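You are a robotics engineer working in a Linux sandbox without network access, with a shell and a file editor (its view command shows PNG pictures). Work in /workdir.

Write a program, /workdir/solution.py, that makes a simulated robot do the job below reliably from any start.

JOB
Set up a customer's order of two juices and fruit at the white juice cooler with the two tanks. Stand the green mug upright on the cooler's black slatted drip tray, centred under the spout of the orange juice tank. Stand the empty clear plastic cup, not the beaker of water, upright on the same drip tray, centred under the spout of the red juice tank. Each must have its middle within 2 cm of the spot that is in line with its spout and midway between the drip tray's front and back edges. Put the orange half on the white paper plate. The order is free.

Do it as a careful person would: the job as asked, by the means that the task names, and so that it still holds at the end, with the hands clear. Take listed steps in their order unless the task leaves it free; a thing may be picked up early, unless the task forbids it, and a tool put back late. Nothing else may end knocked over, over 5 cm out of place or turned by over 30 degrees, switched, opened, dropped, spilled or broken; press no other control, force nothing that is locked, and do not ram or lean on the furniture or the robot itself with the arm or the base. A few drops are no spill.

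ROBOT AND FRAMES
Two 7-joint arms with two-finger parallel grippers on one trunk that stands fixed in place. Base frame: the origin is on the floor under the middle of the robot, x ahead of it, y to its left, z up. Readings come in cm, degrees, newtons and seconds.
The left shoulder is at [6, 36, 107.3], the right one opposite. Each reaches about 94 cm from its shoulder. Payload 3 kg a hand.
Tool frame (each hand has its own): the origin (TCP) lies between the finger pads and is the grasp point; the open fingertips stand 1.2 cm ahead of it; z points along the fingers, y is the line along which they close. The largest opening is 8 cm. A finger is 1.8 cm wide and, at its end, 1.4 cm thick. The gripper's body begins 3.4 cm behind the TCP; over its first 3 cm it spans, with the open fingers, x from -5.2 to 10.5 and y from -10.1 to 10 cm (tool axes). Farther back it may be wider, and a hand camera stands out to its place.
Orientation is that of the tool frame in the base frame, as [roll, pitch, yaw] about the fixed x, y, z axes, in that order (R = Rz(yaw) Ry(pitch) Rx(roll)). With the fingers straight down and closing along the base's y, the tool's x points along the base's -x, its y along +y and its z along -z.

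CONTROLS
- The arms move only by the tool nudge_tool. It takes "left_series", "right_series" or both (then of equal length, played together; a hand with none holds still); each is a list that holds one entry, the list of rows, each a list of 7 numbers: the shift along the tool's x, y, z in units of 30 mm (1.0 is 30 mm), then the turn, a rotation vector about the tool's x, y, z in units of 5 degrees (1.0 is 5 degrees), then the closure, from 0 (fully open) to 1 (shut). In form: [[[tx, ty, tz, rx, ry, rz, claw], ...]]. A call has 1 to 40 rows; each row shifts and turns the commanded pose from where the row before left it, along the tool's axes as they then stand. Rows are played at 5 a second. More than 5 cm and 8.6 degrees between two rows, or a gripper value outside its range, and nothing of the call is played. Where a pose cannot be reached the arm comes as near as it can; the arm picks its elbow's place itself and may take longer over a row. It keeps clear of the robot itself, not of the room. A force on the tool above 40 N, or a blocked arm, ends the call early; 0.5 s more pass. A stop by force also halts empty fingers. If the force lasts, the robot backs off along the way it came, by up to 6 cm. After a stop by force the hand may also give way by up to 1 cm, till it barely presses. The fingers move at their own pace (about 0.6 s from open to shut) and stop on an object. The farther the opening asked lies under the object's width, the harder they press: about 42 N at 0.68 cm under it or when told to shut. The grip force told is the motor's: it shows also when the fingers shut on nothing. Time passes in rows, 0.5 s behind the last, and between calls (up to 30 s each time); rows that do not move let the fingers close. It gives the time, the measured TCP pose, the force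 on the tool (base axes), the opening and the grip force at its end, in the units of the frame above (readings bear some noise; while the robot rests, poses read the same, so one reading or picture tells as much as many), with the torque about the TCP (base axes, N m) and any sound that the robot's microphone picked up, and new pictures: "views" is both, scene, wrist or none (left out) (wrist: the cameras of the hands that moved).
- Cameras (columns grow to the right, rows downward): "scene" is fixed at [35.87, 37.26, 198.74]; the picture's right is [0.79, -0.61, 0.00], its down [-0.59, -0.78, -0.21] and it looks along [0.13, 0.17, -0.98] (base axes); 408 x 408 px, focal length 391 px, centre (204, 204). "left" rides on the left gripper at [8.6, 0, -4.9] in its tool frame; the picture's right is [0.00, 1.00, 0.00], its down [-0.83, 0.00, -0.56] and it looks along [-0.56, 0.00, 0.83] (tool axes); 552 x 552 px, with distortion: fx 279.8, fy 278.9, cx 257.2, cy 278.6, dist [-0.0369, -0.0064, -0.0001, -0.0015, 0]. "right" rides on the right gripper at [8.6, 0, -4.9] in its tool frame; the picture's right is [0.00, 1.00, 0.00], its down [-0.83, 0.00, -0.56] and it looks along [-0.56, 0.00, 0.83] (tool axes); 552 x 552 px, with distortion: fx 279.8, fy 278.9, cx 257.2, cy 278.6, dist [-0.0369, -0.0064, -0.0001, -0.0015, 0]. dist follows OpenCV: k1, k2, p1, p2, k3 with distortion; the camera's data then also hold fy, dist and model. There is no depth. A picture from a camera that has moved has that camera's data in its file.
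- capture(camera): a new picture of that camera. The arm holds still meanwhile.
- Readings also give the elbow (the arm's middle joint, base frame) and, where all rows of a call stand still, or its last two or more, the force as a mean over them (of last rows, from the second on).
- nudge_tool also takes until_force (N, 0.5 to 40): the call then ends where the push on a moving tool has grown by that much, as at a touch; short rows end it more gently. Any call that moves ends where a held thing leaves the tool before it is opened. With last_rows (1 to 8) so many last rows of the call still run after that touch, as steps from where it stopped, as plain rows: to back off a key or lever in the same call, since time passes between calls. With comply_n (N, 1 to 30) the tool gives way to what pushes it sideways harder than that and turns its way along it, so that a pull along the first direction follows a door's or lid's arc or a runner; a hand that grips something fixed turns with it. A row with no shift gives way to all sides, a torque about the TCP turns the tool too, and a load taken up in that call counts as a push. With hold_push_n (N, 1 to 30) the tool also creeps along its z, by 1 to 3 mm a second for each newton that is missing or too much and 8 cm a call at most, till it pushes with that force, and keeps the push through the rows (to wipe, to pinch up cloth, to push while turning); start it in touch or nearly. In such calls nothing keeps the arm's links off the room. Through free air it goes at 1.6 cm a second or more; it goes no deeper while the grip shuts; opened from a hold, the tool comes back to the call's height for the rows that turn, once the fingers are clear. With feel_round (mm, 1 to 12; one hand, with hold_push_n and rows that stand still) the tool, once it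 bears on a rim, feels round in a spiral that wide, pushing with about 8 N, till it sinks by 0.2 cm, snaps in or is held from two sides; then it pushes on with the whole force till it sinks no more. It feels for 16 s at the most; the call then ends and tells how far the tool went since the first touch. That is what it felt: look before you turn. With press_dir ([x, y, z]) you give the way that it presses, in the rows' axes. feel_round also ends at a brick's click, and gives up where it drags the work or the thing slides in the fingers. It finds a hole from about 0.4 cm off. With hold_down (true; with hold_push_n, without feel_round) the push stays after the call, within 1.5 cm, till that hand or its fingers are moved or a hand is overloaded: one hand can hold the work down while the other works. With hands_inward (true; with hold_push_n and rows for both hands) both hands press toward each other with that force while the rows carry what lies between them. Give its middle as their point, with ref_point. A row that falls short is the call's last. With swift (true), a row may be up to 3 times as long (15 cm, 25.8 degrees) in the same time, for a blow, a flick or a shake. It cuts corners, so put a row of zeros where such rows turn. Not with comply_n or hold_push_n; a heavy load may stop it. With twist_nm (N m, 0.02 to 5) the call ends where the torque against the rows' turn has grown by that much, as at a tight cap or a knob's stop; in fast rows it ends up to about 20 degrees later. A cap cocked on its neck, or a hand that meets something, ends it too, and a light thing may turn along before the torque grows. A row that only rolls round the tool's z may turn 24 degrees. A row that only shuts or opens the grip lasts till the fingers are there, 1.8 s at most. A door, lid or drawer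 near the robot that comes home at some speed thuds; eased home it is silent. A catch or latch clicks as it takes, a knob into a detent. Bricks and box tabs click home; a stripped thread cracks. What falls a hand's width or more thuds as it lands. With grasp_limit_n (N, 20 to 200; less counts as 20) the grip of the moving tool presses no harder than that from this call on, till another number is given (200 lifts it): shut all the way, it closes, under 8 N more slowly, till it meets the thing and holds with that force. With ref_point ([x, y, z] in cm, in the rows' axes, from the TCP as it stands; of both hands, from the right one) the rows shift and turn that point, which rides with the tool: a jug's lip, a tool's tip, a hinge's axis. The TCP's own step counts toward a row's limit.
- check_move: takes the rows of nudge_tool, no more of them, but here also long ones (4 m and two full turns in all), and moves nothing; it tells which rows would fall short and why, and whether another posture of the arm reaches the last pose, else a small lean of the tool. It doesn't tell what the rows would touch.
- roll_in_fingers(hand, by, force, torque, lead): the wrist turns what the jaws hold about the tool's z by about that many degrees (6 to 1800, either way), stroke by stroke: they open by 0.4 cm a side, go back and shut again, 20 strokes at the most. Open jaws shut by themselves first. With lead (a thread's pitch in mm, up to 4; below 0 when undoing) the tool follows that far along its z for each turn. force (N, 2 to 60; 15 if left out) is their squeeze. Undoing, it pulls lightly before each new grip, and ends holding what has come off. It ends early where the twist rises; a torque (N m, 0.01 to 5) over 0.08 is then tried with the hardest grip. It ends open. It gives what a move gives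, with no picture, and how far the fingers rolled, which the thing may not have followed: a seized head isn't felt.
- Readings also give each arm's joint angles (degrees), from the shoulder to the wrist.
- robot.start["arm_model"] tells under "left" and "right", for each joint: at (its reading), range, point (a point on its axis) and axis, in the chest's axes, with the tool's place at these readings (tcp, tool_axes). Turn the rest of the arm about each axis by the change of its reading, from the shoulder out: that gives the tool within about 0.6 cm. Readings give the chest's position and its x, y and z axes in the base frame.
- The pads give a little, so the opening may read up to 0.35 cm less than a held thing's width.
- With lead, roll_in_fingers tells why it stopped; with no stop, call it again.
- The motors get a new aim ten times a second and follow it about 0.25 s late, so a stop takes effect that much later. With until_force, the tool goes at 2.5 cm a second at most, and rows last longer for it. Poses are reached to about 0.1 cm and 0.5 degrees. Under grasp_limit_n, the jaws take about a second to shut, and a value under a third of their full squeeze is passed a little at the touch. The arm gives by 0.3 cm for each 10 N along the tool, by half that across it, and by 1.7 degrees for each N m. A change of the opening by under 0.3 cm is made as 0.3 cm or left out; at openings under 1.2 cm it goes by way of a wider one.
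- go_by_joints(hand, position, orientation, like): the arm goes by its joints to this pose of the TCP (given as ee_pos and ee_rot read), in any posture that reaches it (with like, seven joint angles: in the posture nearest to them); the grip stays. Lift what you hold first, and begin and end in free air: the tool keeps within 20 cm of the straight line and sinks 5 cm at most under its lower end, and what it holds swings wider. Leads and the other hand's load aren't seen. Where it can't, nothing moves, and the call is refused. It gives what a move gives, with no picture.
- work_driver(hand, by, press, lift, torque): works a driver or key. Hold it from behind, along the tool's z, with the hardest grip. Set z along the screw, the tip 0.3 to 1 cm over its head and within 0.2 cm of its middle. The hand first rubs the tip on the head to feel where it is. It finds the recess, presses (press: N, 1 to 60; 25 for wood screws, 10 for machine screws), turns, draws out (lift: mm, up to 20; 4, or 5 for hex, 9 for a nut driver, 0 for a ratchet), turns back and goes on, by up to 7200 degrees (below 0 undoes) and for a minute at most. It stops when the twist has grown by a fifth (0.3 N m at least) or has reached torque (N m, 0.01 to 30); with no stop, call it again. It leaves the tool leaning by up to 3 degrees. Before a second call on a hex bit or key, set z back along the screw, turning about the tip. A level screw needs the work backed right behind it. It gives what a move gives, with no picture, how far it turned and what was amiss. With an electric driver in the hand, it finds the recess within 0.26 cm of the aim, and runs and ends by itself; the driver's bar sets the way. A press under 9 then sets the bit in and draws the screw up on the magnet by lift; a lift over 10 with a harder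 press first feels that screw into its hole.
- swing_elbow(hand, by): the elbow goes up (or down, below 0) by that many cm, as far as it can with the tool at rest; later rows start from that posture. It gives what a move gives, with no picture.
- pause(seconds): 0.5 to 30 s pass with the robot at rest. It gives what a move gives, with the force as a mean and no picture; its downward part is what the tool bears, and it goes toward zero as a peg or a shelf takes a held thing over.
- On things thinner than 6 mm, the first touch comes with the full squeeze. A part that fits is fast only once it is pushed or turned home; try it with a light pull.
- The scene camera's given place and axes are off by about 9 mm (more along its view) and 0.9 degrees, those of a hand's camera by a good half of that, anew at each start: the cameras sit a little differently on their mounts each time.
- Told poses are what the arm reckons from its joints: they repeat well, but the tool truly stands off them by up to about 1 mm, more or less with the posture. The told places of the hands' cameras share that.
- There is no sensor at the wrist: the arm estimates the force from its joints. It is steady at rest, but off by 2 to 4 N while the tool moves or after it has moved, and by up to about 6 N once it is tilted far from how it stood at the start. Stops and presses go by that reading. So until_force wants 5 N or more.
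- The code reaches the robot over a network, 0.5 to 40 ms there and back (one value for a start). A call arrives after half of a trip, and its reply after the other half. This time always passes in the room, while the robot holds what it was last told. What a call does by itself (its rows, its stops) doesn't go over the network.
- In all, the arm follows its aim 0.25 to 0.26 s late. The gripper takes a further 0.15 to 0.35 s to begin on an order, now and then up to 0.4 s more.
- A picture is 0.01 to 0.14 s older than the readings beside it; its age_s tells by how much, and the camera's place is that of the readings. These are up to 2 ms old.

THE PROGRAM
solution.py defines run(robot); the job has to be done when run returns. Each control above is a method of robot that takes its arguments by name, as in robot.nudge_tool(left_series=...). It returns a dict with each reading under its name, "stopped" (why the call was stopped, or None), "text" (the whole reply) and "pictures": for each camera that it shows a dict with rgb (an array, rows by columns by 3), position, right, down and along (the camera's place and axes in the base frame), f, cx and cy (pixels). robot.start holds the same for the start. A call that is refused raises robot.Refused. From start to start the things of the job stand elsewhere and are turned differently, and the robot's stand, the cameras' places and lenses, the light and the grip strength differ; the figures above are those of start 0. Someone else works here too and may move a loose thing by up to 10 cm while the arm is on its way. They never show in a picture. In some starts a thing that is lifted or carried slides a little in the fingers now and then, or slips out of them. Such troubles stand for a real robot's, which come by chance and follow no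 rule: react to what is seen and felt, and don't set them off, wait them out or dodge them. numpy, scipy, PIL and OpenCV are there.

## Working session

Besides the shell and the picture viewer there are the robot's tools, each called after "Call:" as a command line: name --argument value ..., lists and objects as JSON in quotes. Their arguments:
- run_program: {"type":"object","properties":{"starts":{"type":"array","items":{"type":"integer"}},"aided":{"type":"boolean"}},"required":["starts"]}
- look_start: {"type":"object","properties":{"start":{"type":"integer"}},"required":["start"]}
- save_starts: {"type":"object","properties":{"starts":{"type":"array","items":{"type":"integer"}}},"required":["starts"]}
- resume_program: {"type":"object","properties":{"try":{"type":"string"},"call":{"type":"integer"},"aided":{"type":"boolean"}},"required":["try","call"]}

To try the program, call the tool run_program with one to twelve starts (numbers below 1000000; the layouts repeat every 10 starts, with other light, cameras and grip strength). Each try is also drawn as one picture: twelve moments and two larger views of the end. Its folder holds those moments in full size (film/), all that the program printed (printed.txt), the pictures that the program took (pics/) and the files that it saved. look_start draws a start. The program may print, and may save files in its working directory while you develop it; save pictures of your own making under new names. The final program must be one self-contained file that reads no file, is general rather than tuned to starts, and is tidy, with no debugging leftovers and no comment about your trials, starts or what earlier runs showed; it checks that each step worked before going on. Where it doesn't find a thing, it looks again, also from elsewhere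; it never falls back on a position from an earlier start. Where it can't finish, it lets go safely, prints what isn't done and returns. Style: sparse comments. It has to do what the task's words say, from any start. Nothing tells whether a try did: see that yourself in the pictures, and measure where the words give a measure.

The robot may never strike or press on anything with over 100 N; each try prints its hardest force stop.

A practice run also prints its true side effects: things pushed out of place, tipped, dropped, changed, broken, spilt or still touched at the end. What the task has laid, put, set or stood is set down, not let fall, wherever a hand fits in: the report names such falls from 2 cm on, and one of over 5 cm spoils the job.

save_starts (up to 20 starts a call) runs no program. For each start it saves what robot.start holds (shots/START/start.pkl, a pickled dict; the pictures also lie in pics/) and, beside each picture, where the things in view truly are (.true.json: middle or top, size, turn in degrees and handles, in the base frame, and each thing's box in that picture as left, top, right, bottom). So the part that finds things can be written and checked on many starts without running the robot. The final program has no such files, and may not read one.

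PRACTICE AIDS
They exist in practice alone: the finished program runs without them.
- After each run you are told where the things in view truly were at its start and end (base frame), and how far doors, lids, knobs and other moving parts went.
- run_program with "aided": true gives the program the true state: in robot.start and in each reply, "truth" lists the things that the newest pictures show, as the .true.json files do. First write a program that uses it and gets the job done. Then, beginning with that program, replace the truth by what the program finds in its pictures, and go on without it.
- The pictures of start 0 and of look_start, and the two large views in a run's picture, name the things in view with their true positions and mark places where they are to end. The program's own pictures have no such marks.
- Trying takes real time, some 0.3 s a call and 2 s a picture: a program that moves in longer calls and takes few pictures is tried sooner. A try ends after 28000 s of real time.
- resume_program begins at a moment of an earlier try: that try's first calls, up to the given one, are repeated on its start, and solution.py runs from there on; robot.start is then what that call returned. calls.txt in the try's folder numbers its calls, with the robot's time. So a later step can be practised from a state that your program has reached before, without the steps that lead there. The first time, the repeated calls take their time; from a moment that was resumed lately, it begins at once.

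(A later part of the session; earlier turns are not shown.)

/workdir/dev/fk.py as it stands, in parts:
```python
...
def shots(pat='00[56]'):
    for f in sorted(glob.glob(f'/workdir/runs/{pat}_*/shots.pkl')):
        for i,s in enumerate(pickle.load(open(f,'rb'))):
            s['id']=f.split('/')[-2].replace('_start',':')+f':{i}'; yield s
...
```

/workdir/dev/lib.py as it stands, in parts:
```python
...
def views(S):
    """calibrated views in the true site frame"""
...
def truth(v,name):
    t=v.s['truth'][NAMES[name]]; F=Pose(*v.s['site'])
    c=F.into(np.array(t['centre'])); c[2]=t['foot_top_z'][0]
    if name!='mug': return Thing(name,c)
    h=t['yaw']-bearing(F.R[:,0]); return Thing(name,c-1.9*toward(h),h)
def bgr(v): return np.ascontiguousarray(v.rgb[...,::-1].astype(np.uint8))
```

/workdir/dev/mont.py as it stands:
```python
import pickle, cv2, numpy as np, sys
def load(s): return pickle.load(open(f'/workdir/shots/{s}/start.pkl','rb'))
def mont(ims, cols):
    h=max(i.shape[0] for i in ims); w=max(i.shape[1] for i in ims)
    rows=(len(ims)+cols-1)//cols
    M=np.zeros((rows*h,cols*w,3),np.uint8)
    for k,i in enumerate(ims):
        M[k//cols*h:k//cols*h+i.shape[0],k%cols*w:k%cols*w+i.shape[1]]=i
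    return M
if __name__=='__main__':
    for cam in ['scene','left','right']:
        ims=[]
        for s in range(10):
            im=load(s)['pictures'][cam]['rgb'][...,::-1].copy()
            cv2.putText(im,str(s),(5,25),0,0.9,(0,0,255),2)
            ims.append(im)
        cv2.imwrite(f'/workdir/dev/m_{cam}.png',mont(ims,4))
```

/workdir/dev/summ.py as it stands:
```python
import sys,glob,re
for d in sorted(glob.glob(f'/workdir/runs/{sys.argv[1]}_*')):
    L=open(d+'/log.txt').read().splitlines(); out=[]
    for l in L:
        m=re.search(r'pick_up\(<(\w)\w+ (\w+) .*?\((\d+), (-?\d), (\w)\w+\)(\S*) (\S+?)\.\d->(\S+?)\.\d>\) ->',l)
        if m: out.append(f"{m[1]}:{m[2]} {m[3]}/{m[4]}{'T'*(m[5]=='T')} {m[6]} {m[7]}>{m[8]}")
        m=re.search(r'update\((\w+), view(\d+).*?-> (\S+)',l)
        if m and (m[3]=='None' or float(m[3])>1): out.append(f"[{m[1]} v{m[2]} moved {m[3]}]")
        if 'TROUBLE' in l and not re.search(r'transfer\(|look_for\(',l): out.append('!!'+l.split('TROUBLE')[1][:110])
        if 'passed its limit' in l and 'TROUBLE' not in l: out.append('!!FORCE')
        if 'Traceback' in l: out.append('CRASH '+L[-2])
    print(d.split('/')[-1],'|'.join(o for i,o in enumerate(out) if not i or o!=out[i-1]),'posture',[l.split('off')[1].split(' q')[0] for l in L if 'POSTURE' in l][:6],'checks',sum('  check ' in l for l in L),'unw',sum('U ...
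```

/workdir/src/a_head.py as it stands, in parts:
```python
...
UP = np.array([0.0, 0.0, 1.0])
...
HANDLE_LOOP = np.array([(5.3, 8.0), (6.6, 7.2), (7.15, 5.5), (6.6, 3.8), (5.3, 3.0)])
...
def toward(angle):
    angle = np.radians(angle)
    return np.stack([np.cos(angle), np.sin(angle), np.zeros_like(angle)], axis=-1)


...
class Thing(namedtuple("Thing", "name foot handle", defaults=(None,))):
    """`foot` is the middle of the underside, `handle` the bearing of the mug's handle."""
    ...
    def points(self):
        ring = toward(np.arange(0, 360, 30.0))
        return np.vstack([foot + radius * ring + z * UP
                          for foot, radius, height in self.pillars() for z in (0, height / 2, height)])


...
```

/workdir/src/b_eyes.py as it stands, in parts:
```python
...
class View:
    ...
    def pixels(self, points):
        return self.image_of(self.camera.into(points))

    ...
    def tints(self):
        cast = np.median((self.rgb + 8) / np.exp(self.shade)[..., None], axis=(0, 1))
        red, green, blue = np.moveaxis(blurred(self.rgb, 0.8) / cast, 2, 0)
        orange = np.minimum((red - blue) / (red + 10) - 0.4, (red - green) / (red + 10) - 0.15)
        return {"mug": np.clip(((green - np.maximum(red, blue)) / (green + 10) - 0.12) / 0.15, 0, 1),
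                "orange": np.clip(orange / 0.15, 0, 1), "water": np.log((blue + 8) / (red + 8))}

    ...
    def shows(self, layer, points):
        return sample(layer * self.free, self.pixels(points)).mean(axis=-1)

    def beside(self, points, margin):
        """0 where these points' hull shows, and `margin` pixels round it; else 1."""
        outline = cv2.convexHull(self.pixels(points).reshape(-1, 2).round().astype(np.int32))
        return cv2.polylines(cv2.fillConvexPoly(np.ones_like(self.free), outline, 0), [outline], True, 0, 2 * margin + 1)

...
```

Call:
run_program --starts '[57,67,77,60,62,64]' --aided true

```text
start 57: the program ran to its end; ended at 240 s after 183 calls; force stops 0; side effects: none; picture: runs/014_start57/film.png
truly, at the start (base frame, cm): mug middle [42.1, 6.4, 84.7], turned -90.0 degrees; left juice cooler drip tray top [46.5, -27.0, 84.2], turned -90.0 degrees; clear drink cup middle [45.8, -11.7, 84.8], turned 173.0 degrees; right juice cooler drip tray top [46.5, -47.0, 84.2], turned -90.0 degrees; orange half middle [73.3, 24.0, 81.7], turned 27.0 degrees; paper plate middle [57.7, 41.7, 80.9], turned 98.0 degrees; left juice cooler paddle middle [50.6, -27.0, 103.6], turned to -0.0 degrees (shut 0.0, open 22.0); kettle lid middle [87.1, 3.5, 101.5], turned to -0.0 degrees (shut 0.0, open 82.0); kettle switch middle [77.3, -1.7, 83.8], turned to 0.0 degrees (shut 0.0, open 14.0); teaspoon middle [71.0, -7.0, 80.7], turned -180.0 degrees; kettle middle [87.0, 0.7, 91.4], turned -90.0 degrees; water beaker middle [90.0, 32.0, 86.0], turned -90.0 degrees
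truly, at the end (base frame, cm): mug middle [47.0, -27.6, 88.9], turned -72.0 degrees; left juice cooler drip tray top [46.5, -27.0, 84.2], turned -90.0 degrees; clear drink cup middle [46.3, -47.5, 89.0], turned 173.0 degrees; right juice cooler drip tray top [46.5, -47.0, 84.2], turned -90.0 degrees; orange half middle [57.8, 42.1, 82.1], turned 27.0 degrees; paper plate middle [57.7, 41.7, 80.9], turned 98.0 degrees; right juice cooler paddle middle [50.6, -47.0, 103.6], turned to -0.0 degrees (shut 0.0, open 22.0); sponge middle [48.0, 65.0, 81.6]; bun steamer door middle [69.9, 69.3, 94.9], turned to 0.0 degrees (shut 0.0, open 110.0)
truly, parts that move: left juice cooler paddle turns from 0 (shut) to 22 (open) degrees: -0 at the start, -0 to -0 on the way, -0 at the end; kettle lid turns from 0 (shut) to 82 (open) degrees: -0 at the start, -0 to -0 on the way, -0 at the end; kettle switch turns from 0 (shut) to 14 (open) degrees: 0 at the start, 0 to 0 on the way, 0 at the end; bun steamer door turns from 0 (shut) to 110 (open) degrees: 0 at the start, 0 to 0 on the way, 0 at the end; bun steamer power switch turns from -24 (shut) to 24 (open) degrees: -24 at the start, -24 to -24 on the way, -24 at the end; right juice cooler paddle turns from 0 (shut) to 22 (open) degrees: -0 at the start, -0 to -0 on the way, -0 at the end
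Looking again: the orange slipped out of the fingers.
Done: the cup is under the red juice's spout.
Done: the mug is under the orange juice's spout.
Done: the orange is on the plate.

start 67: the program ran to its end; ended at 218 s after 169 calls; force stops 0; side effects: none; picture: runs/014_start67/film.png
truly, at the start (base frame, cm): mug middle [42.1, 6.4, 84.7], turned -90.0 degrees; left juice cooler drip tray top [46.5, -27.0, 84.2], turned -90.0 degrees; clear drink cup middle [45.8, -11.7, 84.8], turned 173.0 degrees; right juice cooler drip tray top [46.5, -47.0, 84.2], turned -90.0 degrees; orange half middle [73.3, 24.0, 81.7], turned 27.0 degrees; paper plate middle [57.7, 41.7, 80.9], turned 98.0 degrees; left juice cooler paddle middle [50.5, -27.0, 103.6], turned to -0.0 degrees (shut 0.0, open 22.0); kettle lid middle [87.1, 3.5, 101.5], turned to -0.0 degrees (shut 0.0, open 82.0); right juice cooler paddle middle [50.5, -47.0, 103.6], turned to -0.0 degrees (shut 0.0, open 22.0); water beaker middle [90.0, 32.0, 86.0], turned -90.0 degrees; kettle switch middle [77.3, -1.7, 83.8], turned to 0.0 degrees (shut 0.0, open 14.0); kettle middle [87.0, 0.7, 91.4], turned -90.0 degrees; pau bun middle [59.4, 56.8, 81.9]; bun steamer power switch middle [69.9, 57.0, 83.1], turned to -24.0 degrees (shut -24.0, open 24.0); teaspoon middle [71.0, -7.0, 80.7], turned -180.0 degrees; kettle base middle [87.0, 3.8, 81.1], turned -90.0 degrees
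truly, at the end (base frame, cm): mug middle [47.1, -27.4, 88.9], turned -72.0 degrees; left juice cooler drip tray top [46.5, -27.0, 84.2], turned -90.0 degrees; clear drink cup middle [46.9, -47.1, 89.0], turned 171.0 degrees; right juice cooler drip tray top [46.5, -47.0, 84.2], turned -90.0 degrees; orange half middle [57.4, 41.7, 82.1], turned 27.0 degrees; paper plate middle [57.7, 41.7, 80.9], turned 98.0 degrees; right juice cooler paddle middle [50.5, -47.0, 103.6], turned to -0.0 degrees (shut 0.0, open 22.0); sponge middle [48.0, 65.0, 81.6]; bun steamer door middle [69.9, 69.2, 94.9], turned to 0.0 degrees (shut 0.0, open 110.0)
truly, parts that move: left juice cooler paddle turns from 0 (shut) to 22 (open) degrees: -0 at the start, -0 to -0 on the way, -0 at the end; kettle lid turns from 0 (shut) to 82 (open) degrees: -0 at the start, -0 to -0 on the way, -0 at the end; right juice cooler paddle turns from 0 (shut) to 22 (open) degrees: -0 at the start, -0 to -0 on the way, -0 at the end; kettle switch turns from 0 (shut) to 14 (open) degrees: 0 at the start, 0 to 0 on the way, 0 at the end; bun steamer power switch turns from -24 (shut) to 24 (open) degrees: -24 at the start, -24 to -24 on the way, -24 at the end; bun steamer door turns from 0 (shut) to 110 (open) degrees: 0 at the start, 0 to 0 on the way, 0 at the end
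Done: the cup is under the red juice's spout.
Done: the mug is under the orange juice's spout.
Done: the orange is on the plate.

start 77: the program ran to its end; ended at 214 s after 170 calls; force stops 0; side effects: none; picture: runs/014_start77/film.png
truly, at the start (base frame, cm): mug middle [42.1, 6.4, 84.7], turned -90.0 degrees; left juice cooler drip tray top [46.5, -27.0, 84.2], turned -90.0 degrees; clear drink cup middle [45.8, -11.7, 84.8], turned 173.0 degrees; right juice cooler drip tray top [46.5, -47.0, 84.2], turned -90.0 degrees; orange half middle [73.3, 24.0, 81.7], turned 27.0 degrees; paper plate middle [57.7, 41.7, 80.9], turned 98.0 degrees; left juice cooler paddle middle [50.6, -27.0, 103.6], turned to -0.0 degrees (shut 0.0, open 22.0); kettle lid middle [87.1, 3.5, 101.5], turned to -0.0 degrees (shut 0.0, open 82.0); right juice cooler paddle middle [50.6, -47.0, 103.6], turned to -0.0 degrees (shut 0.0, open 22.0); kettle middle [87.0, 0.7, 91.4], turned -90.0 degrees; kettle switch middle [77.3, -1.7, 83.8], turned to 0.0 degrees (shut 0.0, open 14.0); water beaker middle [90.0, 32.0, 86.0], turned -90.0 degrees; kettle base middle [87.0, 3.8, 81.1], turned -90.0 degrees; teaspoon middle [71.0, -7.0, 80.7], turned -180.0 degrees
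truly, at the end (base frame, cm): mug middle [47.4, -27.3, 88.9], turned -58.0 degrees; left juice cooler drip tray top [46.5, -27.0, 84.2], turned -90.0 degrees; clear drink cup middle [46.9, -47.1, 89.0], turned 172.0 degrees; right juice cooler drip tray top [46.5, -47.0, 84.2], turned -90.0 degrees; orange half middle [57.4, 41.9, 82.1], turned 27.0 degrees; paper plate middle [57.7, 41.7, 80.9], turned 98.0 degrees; right juice cooler paddle middle [50.6, -47.0, 103.6], turned to -0.0 degrees (shut 0.0, open 22.0); sponge middle [48.0, 65.0, 81.6]; bun steamer door middle [69.9, 69.3, 94.9], turned to 0.0 degrees (shut 0.0, open 110.0)
truly, parts that move: left juice cooler paddle turns from 0 (shut) to 22 (open) degrees: -0 at the start, -0 to -0 on the way, -0 at the end; kettle lid turns from 0 (shut) to 82 (open) degrees: -0 at the start, -0 to -0 on the way, -0 at the end; right juice cooler paddle turns from 0 (shut) to 22 (open) degrees: -0 at the start, -0 to -0 on the way, -0 at the end; kettle switch turns from 0 (shut) to 14 (open) degrees: 0 at the start, 0 to 0 on the way, 0 at the end; bun steamer door turns from 0 (shut) to 110 (open) degrees: 0 at the start, 0 to 0 on the way, 0 at the end; bun steamer power switch turns from -24 (shut) to 24 (open) degrees: -24 at the start, -24 to -24 on the way, -24 at the end
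Done: the cup is under the red juice's spout.
Done: the mug is under the orange juice's spout.
Done: the orange is on the plate.

start 60: the program ran to its end; ended at 150 s after 84 calls; force stops 0; side effects: none; picture: runs/014_start60/film.png
truly, at the start (base frame, cm): mug middle [53.8, 70.5, 84.7], turned -45.0 degrees; left juice cooler drip tray top [62.6, 45.6, 84.2], turned -45.0 degrees; clear drink cup middle [52.2, 55.2, 84.8], turned 37.0 degrees; right juice cooler drip tray top [76.7, 31.5, 84.2], turned -45.0 degrees; orange half middle [40.9, 103.0, 81.7], turned -91.0 degrees; paper plate middle [25.7, 87.3, 80.9], turned -85.0 degrees; left juice cooler paddle middle [65.4, 48.5, 103.6], turned to -0.0 degrees (shut 0.0, open 22.0); right juice cooler paddle middle [79.6, 34.3, 103.6], turned to -0.0 degrees (shut 0.0, open 22.0)
truly, at the end (base frame, cm): mug middle [63.2, 45.6, 88.9], turned -29.0 degrees; left juice cooler drip tray top [62.6, 45.6, 84.2], turned -45.0 degrees; clear drink cup middle [77.0, 31.5, 89.0], turned 48.0 degrees; right juice cooler drip tray top [76.7, 31.5, 84.2], turned -45.0 degrees; orange half middle [25.5, 87.4, 82.1], turned -91.0 degrees; paper plate middle [25.7, 87.3, 80.9], turned -85.0 degrees; left juice cooler paddle middle [65.4, 48.5, 103.6], turned to -0.0 degrees (shut 0.0, open 22.0)
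truly, parts that move: left juice cooler paddle turns from 0 (shut) to 22 (open) degrees: -0 at the start, -0 to -0 on the way, -0 at the end; right juice cooler paddle turns from 0 (shut) to 22 (open) degrees: -0 at the start, -0 to -0 on the way, -0 at the end; kettle lid turns from 0 (shut) to 82 (open) degrees: -0 at the start, -0 to -0 on the way, -0 at the end; kettle switch turns from 0 (shut) to 14 (open) degrees: 0 at the start, 0 to 0 on the way, 0 at the end; bun steamer power switch turns from -24 (shut) to 24 (open) degrees: -24 at the start, -24 to -24 on the way, -24 at the end; bun steamer door turns from 0 (shut) to 110 (open) degrees: 0 at the start, 0 to 0 on the way, 0 at the end; fourth cardboard box front flap turns from -90 (shut) to 60 (open) degrees: 6 at the start, 6 to 6 on the way, 6 at the end; fourth cardboard box right flap turns from -90 (shut) to 60 (open) degrees: 5 at the start, 5 to 5 on the way, 5 at the end
Done: the cup is under the red juice's spout.
Done: the mug is under the orange juice's spout.
Done: the orange is on the plate.

start 62: the program ran to its end; ended at 184 s after 101 calls; force stops 0; side effects: none; picture: runs/014_start62/film.png
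truly, at the start (base frame, cm): mug middle [49.1, 71.9, 84.7], turned -45.0 degrees; left juice cooler drip tray top [62.6, 45.6, 84.2], turned -45.0 degrees; clear drink cup middle [49.5, 52.2, 84.8], turned 43.0 degrees; right juice cooler drip tray top [76.7, 31.5, 84.2], turned -45.0 degrees; orange half middle [42.3, 103.5, 81.7], turned 167.0 degrees; paper plate middle [18.5, 94.9, 80.9], turned 88.0 degrees; left juice cooler paddle middle [65.4, 48.5, 103.6], turned to -0.0 degrees (shut 0.0, open 22.0); right juice cooler paddle middle [79.6, 34.3, 103.6], turned to -0.0 degrees (shut 0.0, open 22.0)
truly, at the end (base frame, cm): mug middle [63.2, 45.3, 88.9], turned -19.0 degrees; left juice cooler drip tray top [62.6, 45.6, 84.2], turned -45.0 degrees; clear drink cup middle [76.6, 31.2, 89.0], turned 42.0 degrees; right juice cooler drip tray top [76.7, 31.5, 84.2], turned -45.0 degrees; orange half middle [18.2, 94.8, 82.1], turned -171.0 degrees; paper plate middle [18.5, 94.9, 80.9], turned 88.0 degrees; left juice cooler paddle middle [65.4, 48.5, 103.6], turned to -0.0 degrees (shut 0.0, open 22.0)
truly, parts that move: left juice cooler paddle turns from 0 (shut) to 22 (open) degrees: -0 at the start, -0 to -0 on the way, -0 at the end; right juice cooler paddle turns from 0 (shut) to 22 (open) degrees: -0 at the start, -0 to -0 on the way, -0 at the end; kettle lid turns from 0 (shut) to 82 (open) degrees: -0 at the start, -0 to -0 on the way, -0 at the end; kettle switch turns from 0 (shut) to 14 (open) degrees: 0 at the start, 0 to 0 on the way, 0 at the end; bun steamer power switch turns from -24 (shut) to 24 (open) degrees: -24 at the start, -24 to -24 on the way, -24 at the end; bun steamer door turns from 0 (shut) to 110 (open) degrees: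 0 at the start, 0 to 0 on the way, 0 at the end
Done: the cup is under the red juice's spout.
Done: the mug is under the orange juice's spout.
Done: the orange is on the plate.

start 64: the program ran to its end; ended at 610 s after 413 calls; force stops 1, the hardest at 40 N; side effects: tea mug tipped; picture: runs/014_start64/film.png
truly, at the start (base frame, cm): mug middle [67.5, -11.2, 84.7], turned -90.0 degrees; left juice cooler drip tray top [56.5, -27.0, 84.2], turned -90.0 degrees; clear drink cup middle [55.7, -10.6, 84.8], turned 88.0 degrees; right juice cooler drip tray top [56.5, -47.0, 84.2], turned -90.0 degrees; orange half middle [89.1, 18.7, 81.7], turned -17.0 degrees; paper plate middle [60.5, 14.3, 80.9], turned 173.0 degrees; left juice cooler paddle middle [60.6, -27.0, 103.6], turned to -0.0 degrees (shut 0.0, open 22.0); kettle lid middle [97.1, 3.5, 101.5], turned to -0.0 degrees (shut 0.0, open 82.0); kettle switch middle [87.3, -1.7, 83.8], turned to 0.0 degrees (shut 0.0, open 14.0); teaspoon middle [81.0, -7.0, 80.7], turned -180.0 degrees; pau bun middle [69.4, 56.8, 81.9]; water beaker middle [100.0, 32.0, 86.0], turned -90.0 degrees; kettle middle [97.0, 0.7, 91.4], turned -90.0 degrees
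truly, at the end (base frame, cm): mug middle [6.3, -51.6, 3.1], turned -57.0 degrees; left juice cooler drip tray top [56.5, -27.0, 84.2], turned -90.0 degrees; clear drink cup middle [56.2, -47.3, 89.0], turned 119.0 degrees; right juice cooler drip tray top [56.5, -47.0, 84.2], turned -90.0 degrees; orange half middle [60.2, 14.0, 82.1], turned -17.0 degrees; paper plate middle [60.5, 14.3, 80.9], turned 173.0 degrees; right juice cooler paddle middle [60.6, -47.0, 103.6], turned to -0.0 degrees (shut 0.0, open 22.0); sponge middle [58.0, 65.0, 81.6]
truly, parts that move: left juice cooler paddle turns from 0 (shut) to 22 (open) degrees: -0 at the start, -0 to -0 on the way, -0 at the end; kettle lid turns from 0 (shut) to 82 (open) degrees: -0 at the start, -0 to -0 on the way, -0 at the end; kettle switch turns from 0 (shut) to 14 (open) degrees: 0 at the start, 0 to 0 on the way, 0 at the end; bun steamer door turns from 0 (shut) to 110 (open) degrees: 0 at the start, 0 to 0 on the way, 0 at the end; right juice cooler paddle turns from 0 (shut) to 22 (open) degrees: -0 at the start, -0 to -0 on the way, -0 at the end; bun steamer power switch turns from -24 (shut) to 24 (open) degrees: -24 at the start, -24 to -24 on the way, -24 at the end
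Looking again: the mug could not be carried through (stopped in row 8 (left hand): the force on the tool passed its limit at 40 N (the readings are from after the stop); the commanded pose is now the measured one).
Looking again: the mug does not show where it was put.
Done: the cup is under the red juice's spout.
Not done: the mug is not under the orange juice's spout.
Done: the orange is on the plate.
```

```bash
cd /workdir && python3 dev/summ.py 014 && cut -c1-230 runs/014_start64/log.txt | awk '/pick_up\(<\w+ cup/{f=1} f' | head -120
```

```text
014_start57 r:cup 38/-1  -30>-30|l:mug 30/1  15>30|l:orange 0/0  -30>-30|!! the orange slipped out of the fingers|[orange v16 moved 3.75]|l:orange 0/0  30>30 posture [' 78 gap 22.6', ' 18 gap 11.7', ' 89 gap 17.2'] checks 61 unw 9 swing 0 noroom 0 [240/676] END cup 0.16 mug 1.16 orange 1.06
014_start60 l:cup 30/1  0>15|l:mug 30/1  15>30|l:orange 0/0  0>0 posture [] checks 0 unw 1 swing 0 noroom 0 [150/418] END cup 0.23 mug 1.04 orange 0.68
014_start62 l:cup 30/1  15>15|[mug v13 moved 8.51]|l:mug 30/1  0>30|l:orange 0/0  -22>0 posture [' 21 gap 26.9', ' 15 gap 14.0', ' 1 gap 2.5', ' 0 gap 2.5'] checks 0 unw 2 swing 1 noroom 0 [184/514] END cup 0.11 mug 1.14 orange 0.56
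014_start64 r:cup 38/-1  -60>-30|l:mug 30/1  -60>0|!!FORCE|!! the mug could not be carried through (stopped in row 8 (left hand): the force on the tool passed its limit at|[mug v13 moved 1.53]|r:mug 30/1  -60>0|[mug v16 moved None]|[mug v17 moved None]|[mug v18 moved None]|[mug v19 moved None]|l:orange 25/0T  -22>-22 posture [' 114 gap 19.3'] checks 0 unw 12 swing 0 noroom 0 [610/1887] END cup 0.67 mug inf orange 0.82
014_start67 r:cup 38/1  30>30|l:mug 30/1  15>30|l:orange 0/0  15>15 posture [' 69 gap 22.6', ' 18 gap 11.6', ' 92 gap 16.9'] checks 60 unw 9 swing 0 noroom 0 [218/615] END cup 0.28 mug 1.40 orange 0.57
014_start77 r:cup 38/1  30>30|l:mug 30/1  0>30|l:orange 0/0  15>15 posture [' 57 gap 15.7', ' 64 gap 21.3', ' 17 gap 11.6', ' 94 gap 17.6'] checks 61 unw 9 swing 0 noroom 0 [214/583] END cup 0.15 mug 1.17 orange 0.54
[76/189]   pick_up(<right cup [-0.3 26.9 80. ] h None (38, -1, False) -60.0->-30.0>) -> None
[76/194]       right 4 rows -> [-3.1 25.2 91.5] w 0.49 F [0.5, 1.1, 0.3]  
[77/200]       right 7 rows -> [-4.2 16.2 95.6] w 0.49 F [-0.6, 1.6, 1.4]  
[79/208]       right 7 rows -> [-5.3  5.5 95.5] w 0.49 F [-0.4, 1.5, 1.2]  
[81/214]       right 7 rows -> [-5.  -5.1 95.7] w 0.49 F [0.5, 1.6, 1.5]  
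[83/222]       right 7 rows -> [ -1.6 -12.8  95.6] w 0.49 F [0.0, 2.1, -0.4]  
[85/222]   carry(<right cup [-0.3 26.9 80. ] h None (38, -1, False) -60.0->-30.0>, [28]) -> None
[85/234]       right 17 rows -> [ -1.6 -12.8  92.1] w 0.49 F [-0.2, 1.9, 3.6] stopped in row 16 (right hand): touch 
[88/239]       right 3 rows -> [ -1.6 -12.8  92.1] w 3.6 F [-0.3, 2.1, 2.7]  
[90/243]       right 5 rows -> [ -1.6 -12.8  96.6] w 3.6 F [-0.6, 1.4, 1.1]  
[92/243]   set_down(<right cup [-0.3 26.9 80. ] h None (38, -1, False) -60.0->-30.0>, P[ -1.7 -12.8  92.2]) -> None
[92/245]   update(cup, view10, 5.00) -> 0.67 now [-0.67 -9.91 84.2 ] h None miss 0.67 TRUE [  0.26 -10.02  84.2 ] h None tilt 0
[92/245] transfer(cup) -> None
[92/257]       right 10 rows -> [-23.7 -30.8 118. ] w 3.6 F [1.5, 0.3, 0.5]  
[97/262]       UNWIND right [-75.8, -28.3, 20.4, 129.0, 9.8, 78.2, -39.5] -> [-48.0, -26.8, -2.3, 129.7, -1.4, 77.1, -29.5] 
[99/262]     choose(mug) -> (<left mug [11.3 27.4 80. ] h -175.0 (30, 1, False) -60.0->0.0>, (P[ -5.4  68.  108.5], P[13.3 30.9 98.9]))
[99/268]       left 3 rows -> [-24.2 105.2 118.1] w 3.56 F [3.3, -2.3, -2.9]  
[101/274]       left 9 rows -> [ -8.8  74.8 110.2] w 3.56 F [3.7, -1.2, -3.9]  
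[104/280]       left 9 rows -> [  6.4  44.3 102.5] w 3.56 F [3.9, -2.3, -1.2]  
[106/283]       left 4 rows -> [13.5 31.  98.9] w 3.56 F [3.0, -0.8, -2.7]  
[108/285]     update(mug, view11) -> 0.41 now [11.55 27.73 80.  ] h -175.0 miss 21.61 TRUE [11.51 28.   80.  ] h -90 tilt 0
[108/293]       left 7 rows -> [14.6 29.4 92.4] w 3.56 F [2.7, -1.3, -0.6]  
[111/294]   approach(mug) -> <left mug [11.5 27.7 80. ] h -175.0 (30, 1, False) -60.0->0.0>
[111/301]       left 10 rows -> [14.5 29.5 87.9] w 3.56 F [2.7, -1.2, -1.6]  
[114/305]       left 3 rows -> [14.6 29.7 88. ] w 0.59 F [2.5, 4.5, 0.0]  
[116/305]   pick_up(<left mug [11.5 27.7 80. ] h -175.0 (30, 1, False) -60.0->0.0>) -> None
[116/309]       left 4 rows -> [14.6 29.7 90.8] w 0.59 F [2.8, 5.5, -5.8]  
[117/316]       left 10 rows -> [ 7.1 29.6 92.6] w 0.66 F [4.9, 4.1, -4.1] stopped in row 8 (left hand): the force on the tool passed its limit at 40 N (the readings are from after the stop); the commanded pose is now the measured
[119/326]       left 12 rows -> [14.5 29.3 91.2] w 0.63 F [1.5, 4.6, -3.5]  
[122/330]       left 17 rows -> [14.5 29.4 90.8] w 0.63 F [2.9, 1.6, -3.7] stopped in row 3 (left hand): touch 
[123/342]       left 15 rows -> [14.5 29.4 88.4] w 0.59 F [1.7, 1.8, -1.7] stopped in row 13 (left hand): touch 
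[126/346]       left 5 rows -> [14.5 29.4 88.4] w 0.59 F [2.4, 2.0, -1.9] stopped in row 3 (left hand): touch 
[127/354]       left 3 rows -> [14.5 29.4 88.4] w 3.6 F [2.0, -2.4, -0.9]  
[130/357]       left 5 rows -> [14.4 29.2 93. ] w 3.6 F [2.4, -0.6, -3.2]  
[131/357]     set_down(<left mug [11.5 27.7 80. ] h -175.0 (30, 1, False) -60.0->0.0>, P[14.5 29.3 87.9]) -> None
[131/357]   carry(<left mug [11.5 27.7 80. ] h -175.0 (30, 1, False) -60.0->0.0>, [20]) TROUBLE the mug could not be carried through (stopped in row 8 (left hand): the force on the tool passed its limit at 40 N (the readings are f
[131/357] transfer(mug) TROUBLE the mug could not be carried through (stopped in row 8 (left hand): the force on the tool passed its limit at 40 N (the readings are from after the stop); the commanded pose is now the measured one)
[131/362]       left 6 rows -> [  1.9  33.2 100.8] w 3.6 F [3.9, -2.6, -3.0]  
[133/363]   look([11.4 27.6 83. ], 0, (10, 25, 0), 28) -> view13
[133/364]   update(mug, view13) -> 1.53 now [10.83 28.99 80.  ] h 165.0 miss 22.30 TRUE [11.01 28.88 80.  ] h -84 tilt 0
[133/364] look_for(mug) -> None
[133/373]       left 12 rows -> [-13.6  76.4 111. ] w 3.6 F [2.4, -0.9, -1.2]  
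[137/378]       left 8 rows -> [-24.  105.2 118.3] w 3.6 F [2.6, -0.4, -1.7]  
[139/382]       UNWIND left [-14.9, -31.2, -28.7, 128.7, -14.7, 79.4, -17.3] -> [-47.1, -26.9, -3.2, 129.8, -1.4, 76.9, -29.8] 
[141/383]     choose(mug) -> (<right mug [10.8 29.  80. ] h 165.0 (30, 1, False) -60.0->0.0>, (P[-23.9 -30.7 118. ], P[-18.9   0.9 118. ], P[-14.   32.5 118. ], P[12.9 32.5 98.9]))
[141/385]       right 3 rows -> [-23.9 -30.7 118. ] w 3.6 F [0.2, -0.7, 2.1]  
[142/390]       right 10 rows -> [-18.4   4.8 117.9] w 3.6 F [0.4, 0.5, 0.0]  
[145/396]       right 10 rows -> [ -5.1  32.5 111.6] w 3.6 F [-0.1, -1.1, 2.4]  
[147/400]       right 6 rows -> [12.9 32.5 99. ] w 3.6 F [-0.2, -0.2, 2.1]  
[149/402]     update(mug, view14) -> 0.37 now [10.92 28.64 80.  ] h 165.0 miss 22.04 TRUE [11.01 28.88 80.  ] h -84 tilt 0
[149/410]       right 7 rows -> [14.  30.4 92.5] w 3.6 F [-0.9, -0.6, 0.9]  
[153/412]   approach(mug) -> <right mug [10.9 28.6 80. ] h 165.0 (30, 1, False) -60.0->0.0>
[153/419]       right 10 rows -> [13.9 30.3 87.9] w 3.6 F [-0.7, 0.6, 0.0]  
[155/425]       right 3 rows -> [13.9 30.3 88. ] w 0.59 F [-0.8, 1.6, 1.1]  
[157/425]   pick_up(<right mug [10.9 28.6 80. ] h 165.0 (30, 1, False) -60.0->0.0>) -> None
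[157/430]       right 4 rows -> [14.  30.4 91.2] w 0.59 F [0.0, 0.9, -2.8]  
[158/440]       right 12 rows -> [-0.7 24.3 95.5] w 0.59 F [1.1, 1.8, -0.2]  
[161/449]       right 9 rows -> [ 0.3 14.3 95.4] w 0.69 F [-17.8, 5.4, 1.9]  
[164/449]   carry(<right mug [10.9 28.6 80. ] h 165.0 (30, 1, False) -60.0->0.0>, [21]) -> None
[164/454]       right 17 rows -> [ 0.4 14.1 94.9] w 0.66 F [-4.7, 0.3, -0.8] stopped in row 4 (right hand): touch 
[165/459]       right 15 rows -> [ 0.3 14.1 94.5] w 0.63 F [-4.5, 2.5, -0.3] stopped in row 4 (right hand): touch 
[167/463]       right 13 rows -> [ 0.3 14.1 94.5] w 0.63 F [-5.1, 2.6, -0.8] stopped in row 2 (right hand): touch 
[168/469]       right 3 rows -> [ 0.3 14.1 94.5] w 3.63 F [0.0, 2.1, 3.0]  
[169/473]       right 5 rows -> [ 0.5 14.2 98.9] w 3.63 F [-0.9, 0.3, -0.5]  ['thud']
[171/473]   set_down(<right mug [10.9 28.6 80. ] h 165.0 (30, 1, False) -60.0->0.0>, P[ 0.7 14.1 92.1]) -> None
[171/474]   update(mug, view16, 5.00) -> None now [ 0.67 10.63 84.2 ] h 225.0 miss 0.95 TRUE [-30.3    7.84   2.6 ] h -168 tilt 137
[171/474] transfer(mug) TROUBLE the mug does not show where it was put
[171/478]       right 4 rows -> [ -8.7  10.6 106.1] w 3.63 F [2.1, 0.7, -0.2]  
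[172/479]   look([ 0.7 10.6 87.2], 0, (30, 20, 40), 28) -> view17
[172/479]   update(mug, view17) -> None now [ 0.67 10.63 84.2 ] h 225.0 miss 0.95 TRUE [-50.74 -12.57  -2.8 ] h -58 tilt 89
[172/485]       right 4 rows -> [-15.1   3.1 114.8] w 3.63 F [-0.5, 1.3, 0.9]  
[174/486]   look([ 0.7 10.6 87.2], 25, (30, 20, 40), 40) -> view18
[174/486]   update(mug, view18) -> None now [ 0.67 10.63 84.2 ] h 225.0 miss 0.95 TRUE [-50.67 -12.78  -3.1 ] h -57 tilt 89
[174/495]       right 8 rows -> [-19.3  20.1 111.4] w 3.63 F [0.4, 0.6, 2.3]  
[177/496]   look([ 0.7 10.6 87.2], -25, (30, 20, 40), 40) -> view19
[177/496]   update(mug, view19) -> None now [ 0.67 10.63 84.2 ] h 225.0 miss 0.95 TRUE [-50.67 -12.78  -3.1 ] h -57 tilt 89
[177/503]       right 6 rows -> [ -2.6  36.3 116.4] w 3.63 F [1.0, -0.7, 0.1]  
[179/504]     look((6, 34, 80.00), -15, (0, 15, 30), 45) -> view20
[179/509]       right 6 rows -> [ 10.9  43.9 113. ] w 3.63 F [0.4, 0.3, 2.3]  
[181/511]     look((28, 50, 80.00), 20, (0, 15, 30), 45) -> view21
[181/522]       right 13 rows -> [-17.1  21.5 117.9] w 3.63 F [0.1, 1.0, 0.7]  
[184/532]       right 12 rows -> [-23.1 -23.3 118.3] w 3.63 F [0.3, 1.5, 1.0]  
[187/535]       right 3 rows -> [-23.9 -30.7 118. ] w 3.63 F [-0.4, 0.2, -0.2]  
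[188/546]       left 12 rows -> [  5.   68.1 116.5] w 3.6 F [2.5, -1.4, -2.7]  
[192/547]     look((14, 68, 80.00), 0, (0, 15, 30), 45) -> view22
[192/555]       left 6 rows -> [ 12.3  70.9 113. ] w 3.6 F [2.5, -0.4, -2.0]  
[195/556]     look((28, 62, 80.00), -30, (0, 15, 30), 45) -> view23
[195/571]       left 10 rows -> [ -1.6  41.  116.6] w 3.6 F [3.6, -0.2, -1.8]  
[199/572]     look((4, 34, 80.00), -50, (0, 15, 30), 45) -> view24
[199/583]       left 12 rows -> [ -3.8  39.5 116.5] w 3.6 F [1.1, -0.8, -1.6]  
[203/585]     look((4, 44, 80.00), 30, (0, 15, 30), 45) -> view25
[203/597]       left 12 rows -> [-17.1  83.4 117.6] w 3.6 F [2.4, -1.7, -0.9]  
[206/603]       left 6 rows -> [-24.1 105.3 118. ] w 3.6 F [1.3, -1.6, -1.5]  
[208/611]       right 7 rows -> [-13.5  -9.3 117. ] w 3.63 F [1.3, 1.5, 1.0]  
[210/615]       right 3 rows -> [ -9.    0.  116.4] w 3.63 F [0.2, 0.3, 0.7]  
[212/616]     look((0, 0, 80.00), 0, (0, 15, 30), 45) -> view26
[212/624]       right 10 rows -> [-23.9 -30.9 118.1] w 3.63 F [0.1, 1.4, 0.7]  
[214/637]       left 18 rows -> [ 20.   58.1 113. ] w 3.6 F [3.0, -1.2, -1.8]  
[218/638]     look((38, 58, 80.00), 0, (0, 15, 30), 45) -> view27
[218/646]       left 10 rows -> [ -0.7  85.7 116.5] w 3.6 F [2.8, -2.1, -1.4]  
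[221/647]     look((8, 88, 80.00), 15, (0, 15, 30), 45) -> view28
[221/650]   survey() -> None plate [ 4.1 51.4 80. ] None TRUE [ 4.49 51.59 80.  ] h None tilt 0; orange [32.9 55.8 80. ] None TRUE [33.08 56.02 80.  ] h None tilt 0; cup [-0.7 -9.9 84.2] None TRUE [  0.26 -10.02  84.2 ] h None til
[221/650] look_for(mug) -> None
[221/663]     choose(orange) -> (<left orange [32.9 55.8 80. ] h None (25, 0, True) -22.5->-22.5>, (P[ 14.1  71.5 105.1], P[29.  57.4 93.7]))
[221/668]       left 3 rows -> [ -0.7  85.6 116.4] w 7.99 F [2.6, -2.0, -1.6]  
[227/679]       left 13 rows -> [ 12.2  73.4 106.6] w 7.99 F [3.4, -1.7, -1.4]  
[230/689]       left 13 rows -> [25.  61.1 96.9] w 7.99 F [3.7, -3.1, -1.4]  
[234/693]       left 4 rows -> [29.1 57.4 93.8] w 7.99 F [4.3, -1.9, -2.5]  
[235/694]     update(orange, view29) -> 0.13 now [32.93 55.92 80.  ] h None miss 29.18 TRUE [33.08 56.02 80.  ] h None tilt 0
[235/708]       left 9 rows -> [32.9 56.  86. ] w 7.99 F [4.7, -2.8, -1.0]  
[239/710]   approach(orange) -> <left orange [32.9 55.9 80. ] h None (25, 0, True) -22.5->-22.5>
[239/717]       left 9 rows -> [32.9 55.9 81.8] w 7.99 F [4.4, -1.0, -2.5]  
[242/726]       left 3 rows -> [32.9 55.9 81.7] w 6.07 F [4.5, -1.1, -2.3]  
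[244/726]   pick_up(<left orange [32.9 55.9 80. ] h None (25, 0, True) -22.5->-22.5>) -> None
[244/730]       left 4 rows -> [33.  55.9 85.1] w 6.07 F [2.9, -1.0, -3.9]  
[246/744]       left 17 rows -> [ 8.4 52.  85.2] w 6.07 F [5.0, -2.2, -2.5]  
[250/748]       left 3 rows -> [ 4.1 51.4 85.4] w 6.07 F [4.8, -2.7, -3.1]  
[251/748]   carry(<left orange [32.9 55.9 80. ] h None (25, 0, True) -22.5->-22.5>, [21]) -> None
[251/749]     update(plate, view31) -> 0.54 now [ 4.64 51.35 80.  ] h None miss 0.00 TRUE [ 4.49 51.59 80.  ] h None tilt 0
[251/749]   follow_plate(<left orange [32.9 55.9 80. ] h None (25, 0, True) -22.5->-22.5>) -> <left orange [32.9 55.9 80. ] h None (25, 0, True) -22.5->-22.5>
```

View /workdir/runs/014_start64/film.png

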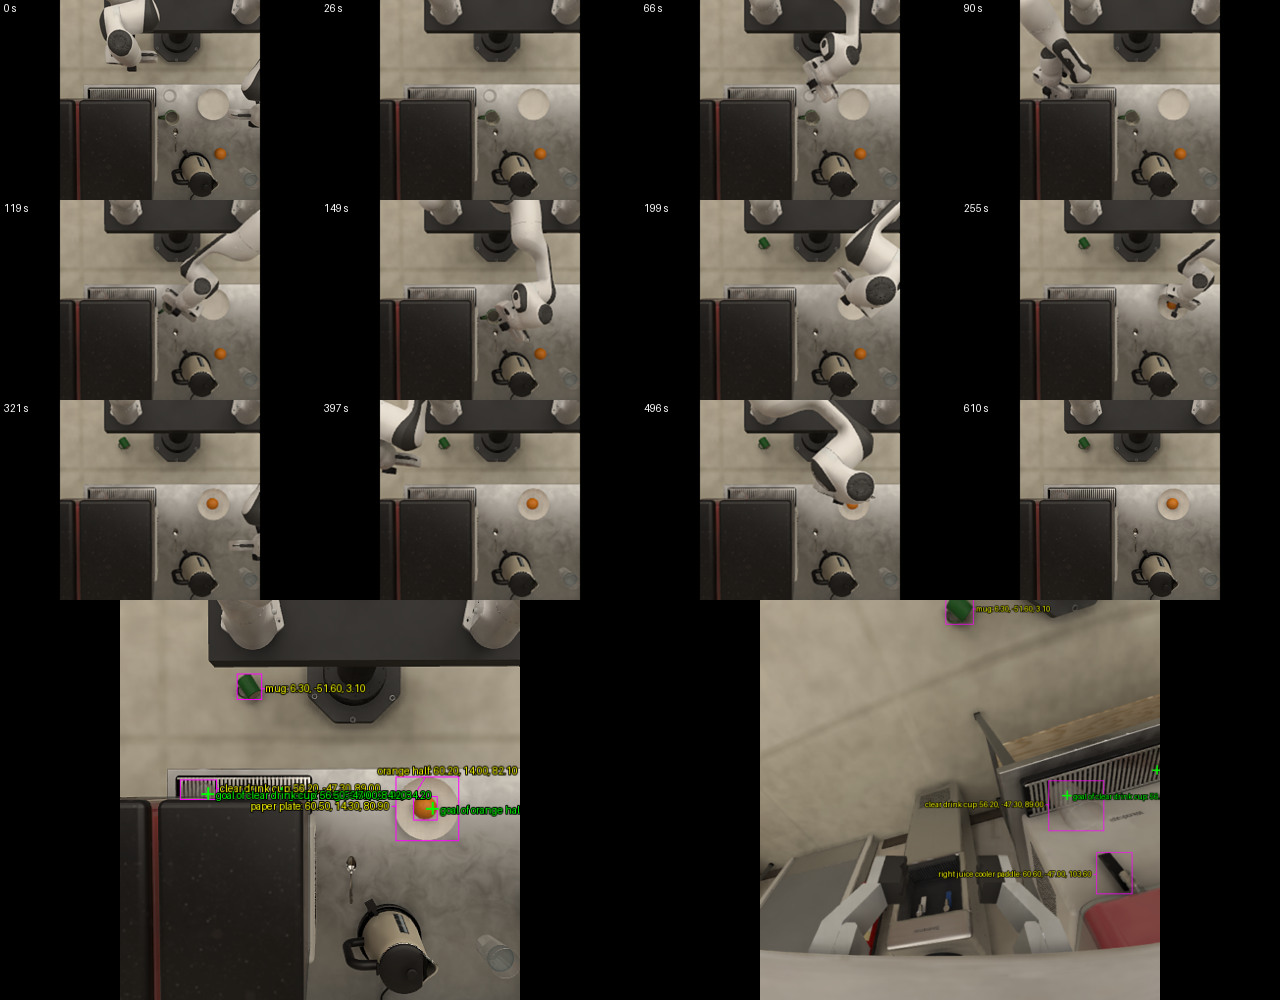

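```bash
cd /workdir/dev && cat > t39.py <<'E'
from lib import *
S=pickle.load(open('/workdir/runs/014_start64/shots.pkl','rb')); V=views(S)
ims=[]
for i in (3,4,5,6,7,11,12,13,14,15):
    v=V[i]; t=truth(v,'mug'); 
    bearings=np.arange(-180.0,180,15); loop=t.foot+toward(bearings)[:,None]*HANDLE_LOOP[:,:1]+HANDLE_LOOP[:,1:]*UP
    body=Thing('mug',t.foot).points()
    print(i,v.tag,v.cam,t.handle.round(0),np.round(v.shows((v.tints['mug']-0.4)*v.beside(body,3),loop),1))
    im=bgr(v); c=v.pixels(t.foot+5*UP)
    for p in v.pixels(t.foot+toward(t.handle)*HANDLE_LOOP[:,:1]+HANDLE_LOOP[:,1:]*UP): cv2.circle(im,tuple(p.astype(int).tolist()),1,(0,0,255),-1)
    r=110 if i<11 else 170
    M=np.array([[150/r,0,150-c[0]*150/r],[0,150/r,150-c[1]*150/r]])
    a=cv2.warpAffine(im,M,(300,300)); b=cv2.warpAffine((v.tints['mug']*(0.5+0.5*v.beside(body,3))*255).astype(np.uint8),M,(300,300))
    cv2.putText(a,str(i),(5,20),0,0.6,(0,255,255),2)
    ims.append(np.vstack([a,cv2.cvtColor(b,cv2.COLOR_GRAY2BGR)]))
cv2.imwrite('v.png',np.vstack([np.hstack(ims[:5]),np.hstack(ims[5:])]))
E
python3 t39.py; grep -n "survey\|look((" /workdir/runs/014_start64/log.txt | head -7 | cut -c1-330
```

```text
3 find_cooler  right -90.0 [ 0.   0.   0.   0.   0.  -0.2 -0.3 -0.4 -0.4 -0.4 -0.2 -0.1  0.   0.   0.   0.   0.   0.  -0.2 -0.4 -0.4 -0.4 -0.4 -0.2]
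4 survey  right -90.0 [-0.2 -0.2 -0.4 -0.2 -0.2 -0.   0.3 -0.1 -0.1  0.   0.   0.  -0.  -0.1 -0.3 -0.4 -0.4 -0.4 -0.4 -0.3 -0.2 -0.2 -0.1 -0.1]
5 survey  right -90.0 [ 0.   0.   0.   0.  -0.1 -0.   0.1 -0.2 -0.1 -0.1 -0.1 -0.2 -0.3 -0.3 -0.4 -0.4 -0.4 -0.4 -0.3 -0.3 -0.3 -0.3 -0.1  0. ]
6 survey  left -90.0 [ 0.   0.   0.   0.   0.   0.   0.   0.   0.   0.   0.   0.  -0.2 -0.3 -0.3 -0.4 -0.3 -0.2  0.   0.   0.   0.   0.   0. ]
7 survey  left -90.0 [ 0.   0.   0.   0.   0.   0.   0.   0.   0.   0.  -0.2 -0.4 -0.4 -0.4 -0.4 -0.4 -0.2  0.   0.   0.   0.   0.   0.   0. ]
11 approach mug left -90.0 [-0.4 -0.4 -0.4 -0.3  0.   0.   0.   0.   0.   0.   0.  -0.2 -0.4 -0.4 -0.4 -0.4 -0.4 -0.3 -0.2 -0.2 -0.2 -0.3 -0.4 -0.4]
12 approach mug left -90.0 [-0.2 -0.2 -0.2  0.1  0.   0.   0.   0.   0.   0.   0.  -0.2 -0.4 -0.4 -0.4 -0.4 -0.4 -0.3 -0.2 -0.2 -0.3 -0.4 -0.2 -0.2]
13 look_for mug left -84.0 [-0.2 -0.3 -0.4 -0.4 -0.3 -0.2 -0.   0.   0.   0.   0.   0.   0.   0.  -0.2 -0.4 -0.4 -0.4 -0.4 -0.4 -0.2  0.   0.   0. ]
14 approach mug right -84.0 [-0.4 -0.4 -0.4 -0.2  0.   0.   0.   0.   0.   0.   0.  -0.3 -0.4 -0.4 -0.4 -0.4 -0.4 -0.3 -0.2 -0.2 -0.2 -0.3 -0.4 -0.4]
15 approach mug right -84.0 [-0.2 -0.2 -0.3  0.1  0.   0.   0.   0.   0.   0.   0.  -0.2 -0.4 -0.4 -0.4 -0.4 -0.4 -0.3 -0.2 -0.2 -0.3 -0.4 -0.2 -0.2]
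5:[10/25]   look((2, 0, 96), 0, (30, 20, 40), 38) -> view3
9:[15/39]   look((6, 34, 80.00), -15, (0, 15, 30), 45) -> view4
11:[17/43]   look((28, 50, 80.00), 20, (0, 15, 30), 45) -> view5
18:[32/74]   look((14, 68, 80.00), 0, (0, 15, 30), 45) -> view6
20:[35/81]   look((28, 62, 80.00), -30, (0, 15, 30), 45) -> view7
21:[35/98] survey((view7, view7, view7)) -> None plate [ 4.1 51.4 80. ] None TRUE [ 4.49 51.59 80.  ] h None tilt 0; orange [32.9 55.8 80. ] None TRUE [33.08 56.02 80.  ] h None tilt 0; mug [11.3 27.4 80. ] -175.0 TRUE [11.51 28.   80.  ] h -90 tilt 0; cup [-0.7 26.6 80. ] None TRUE [-0.28 26.68 80.  ] h None tilt 0 glasses [44.
110:[179/504]     look((6, 34, 80.00), -15, (0, 15, 30), 45) -> view20
```

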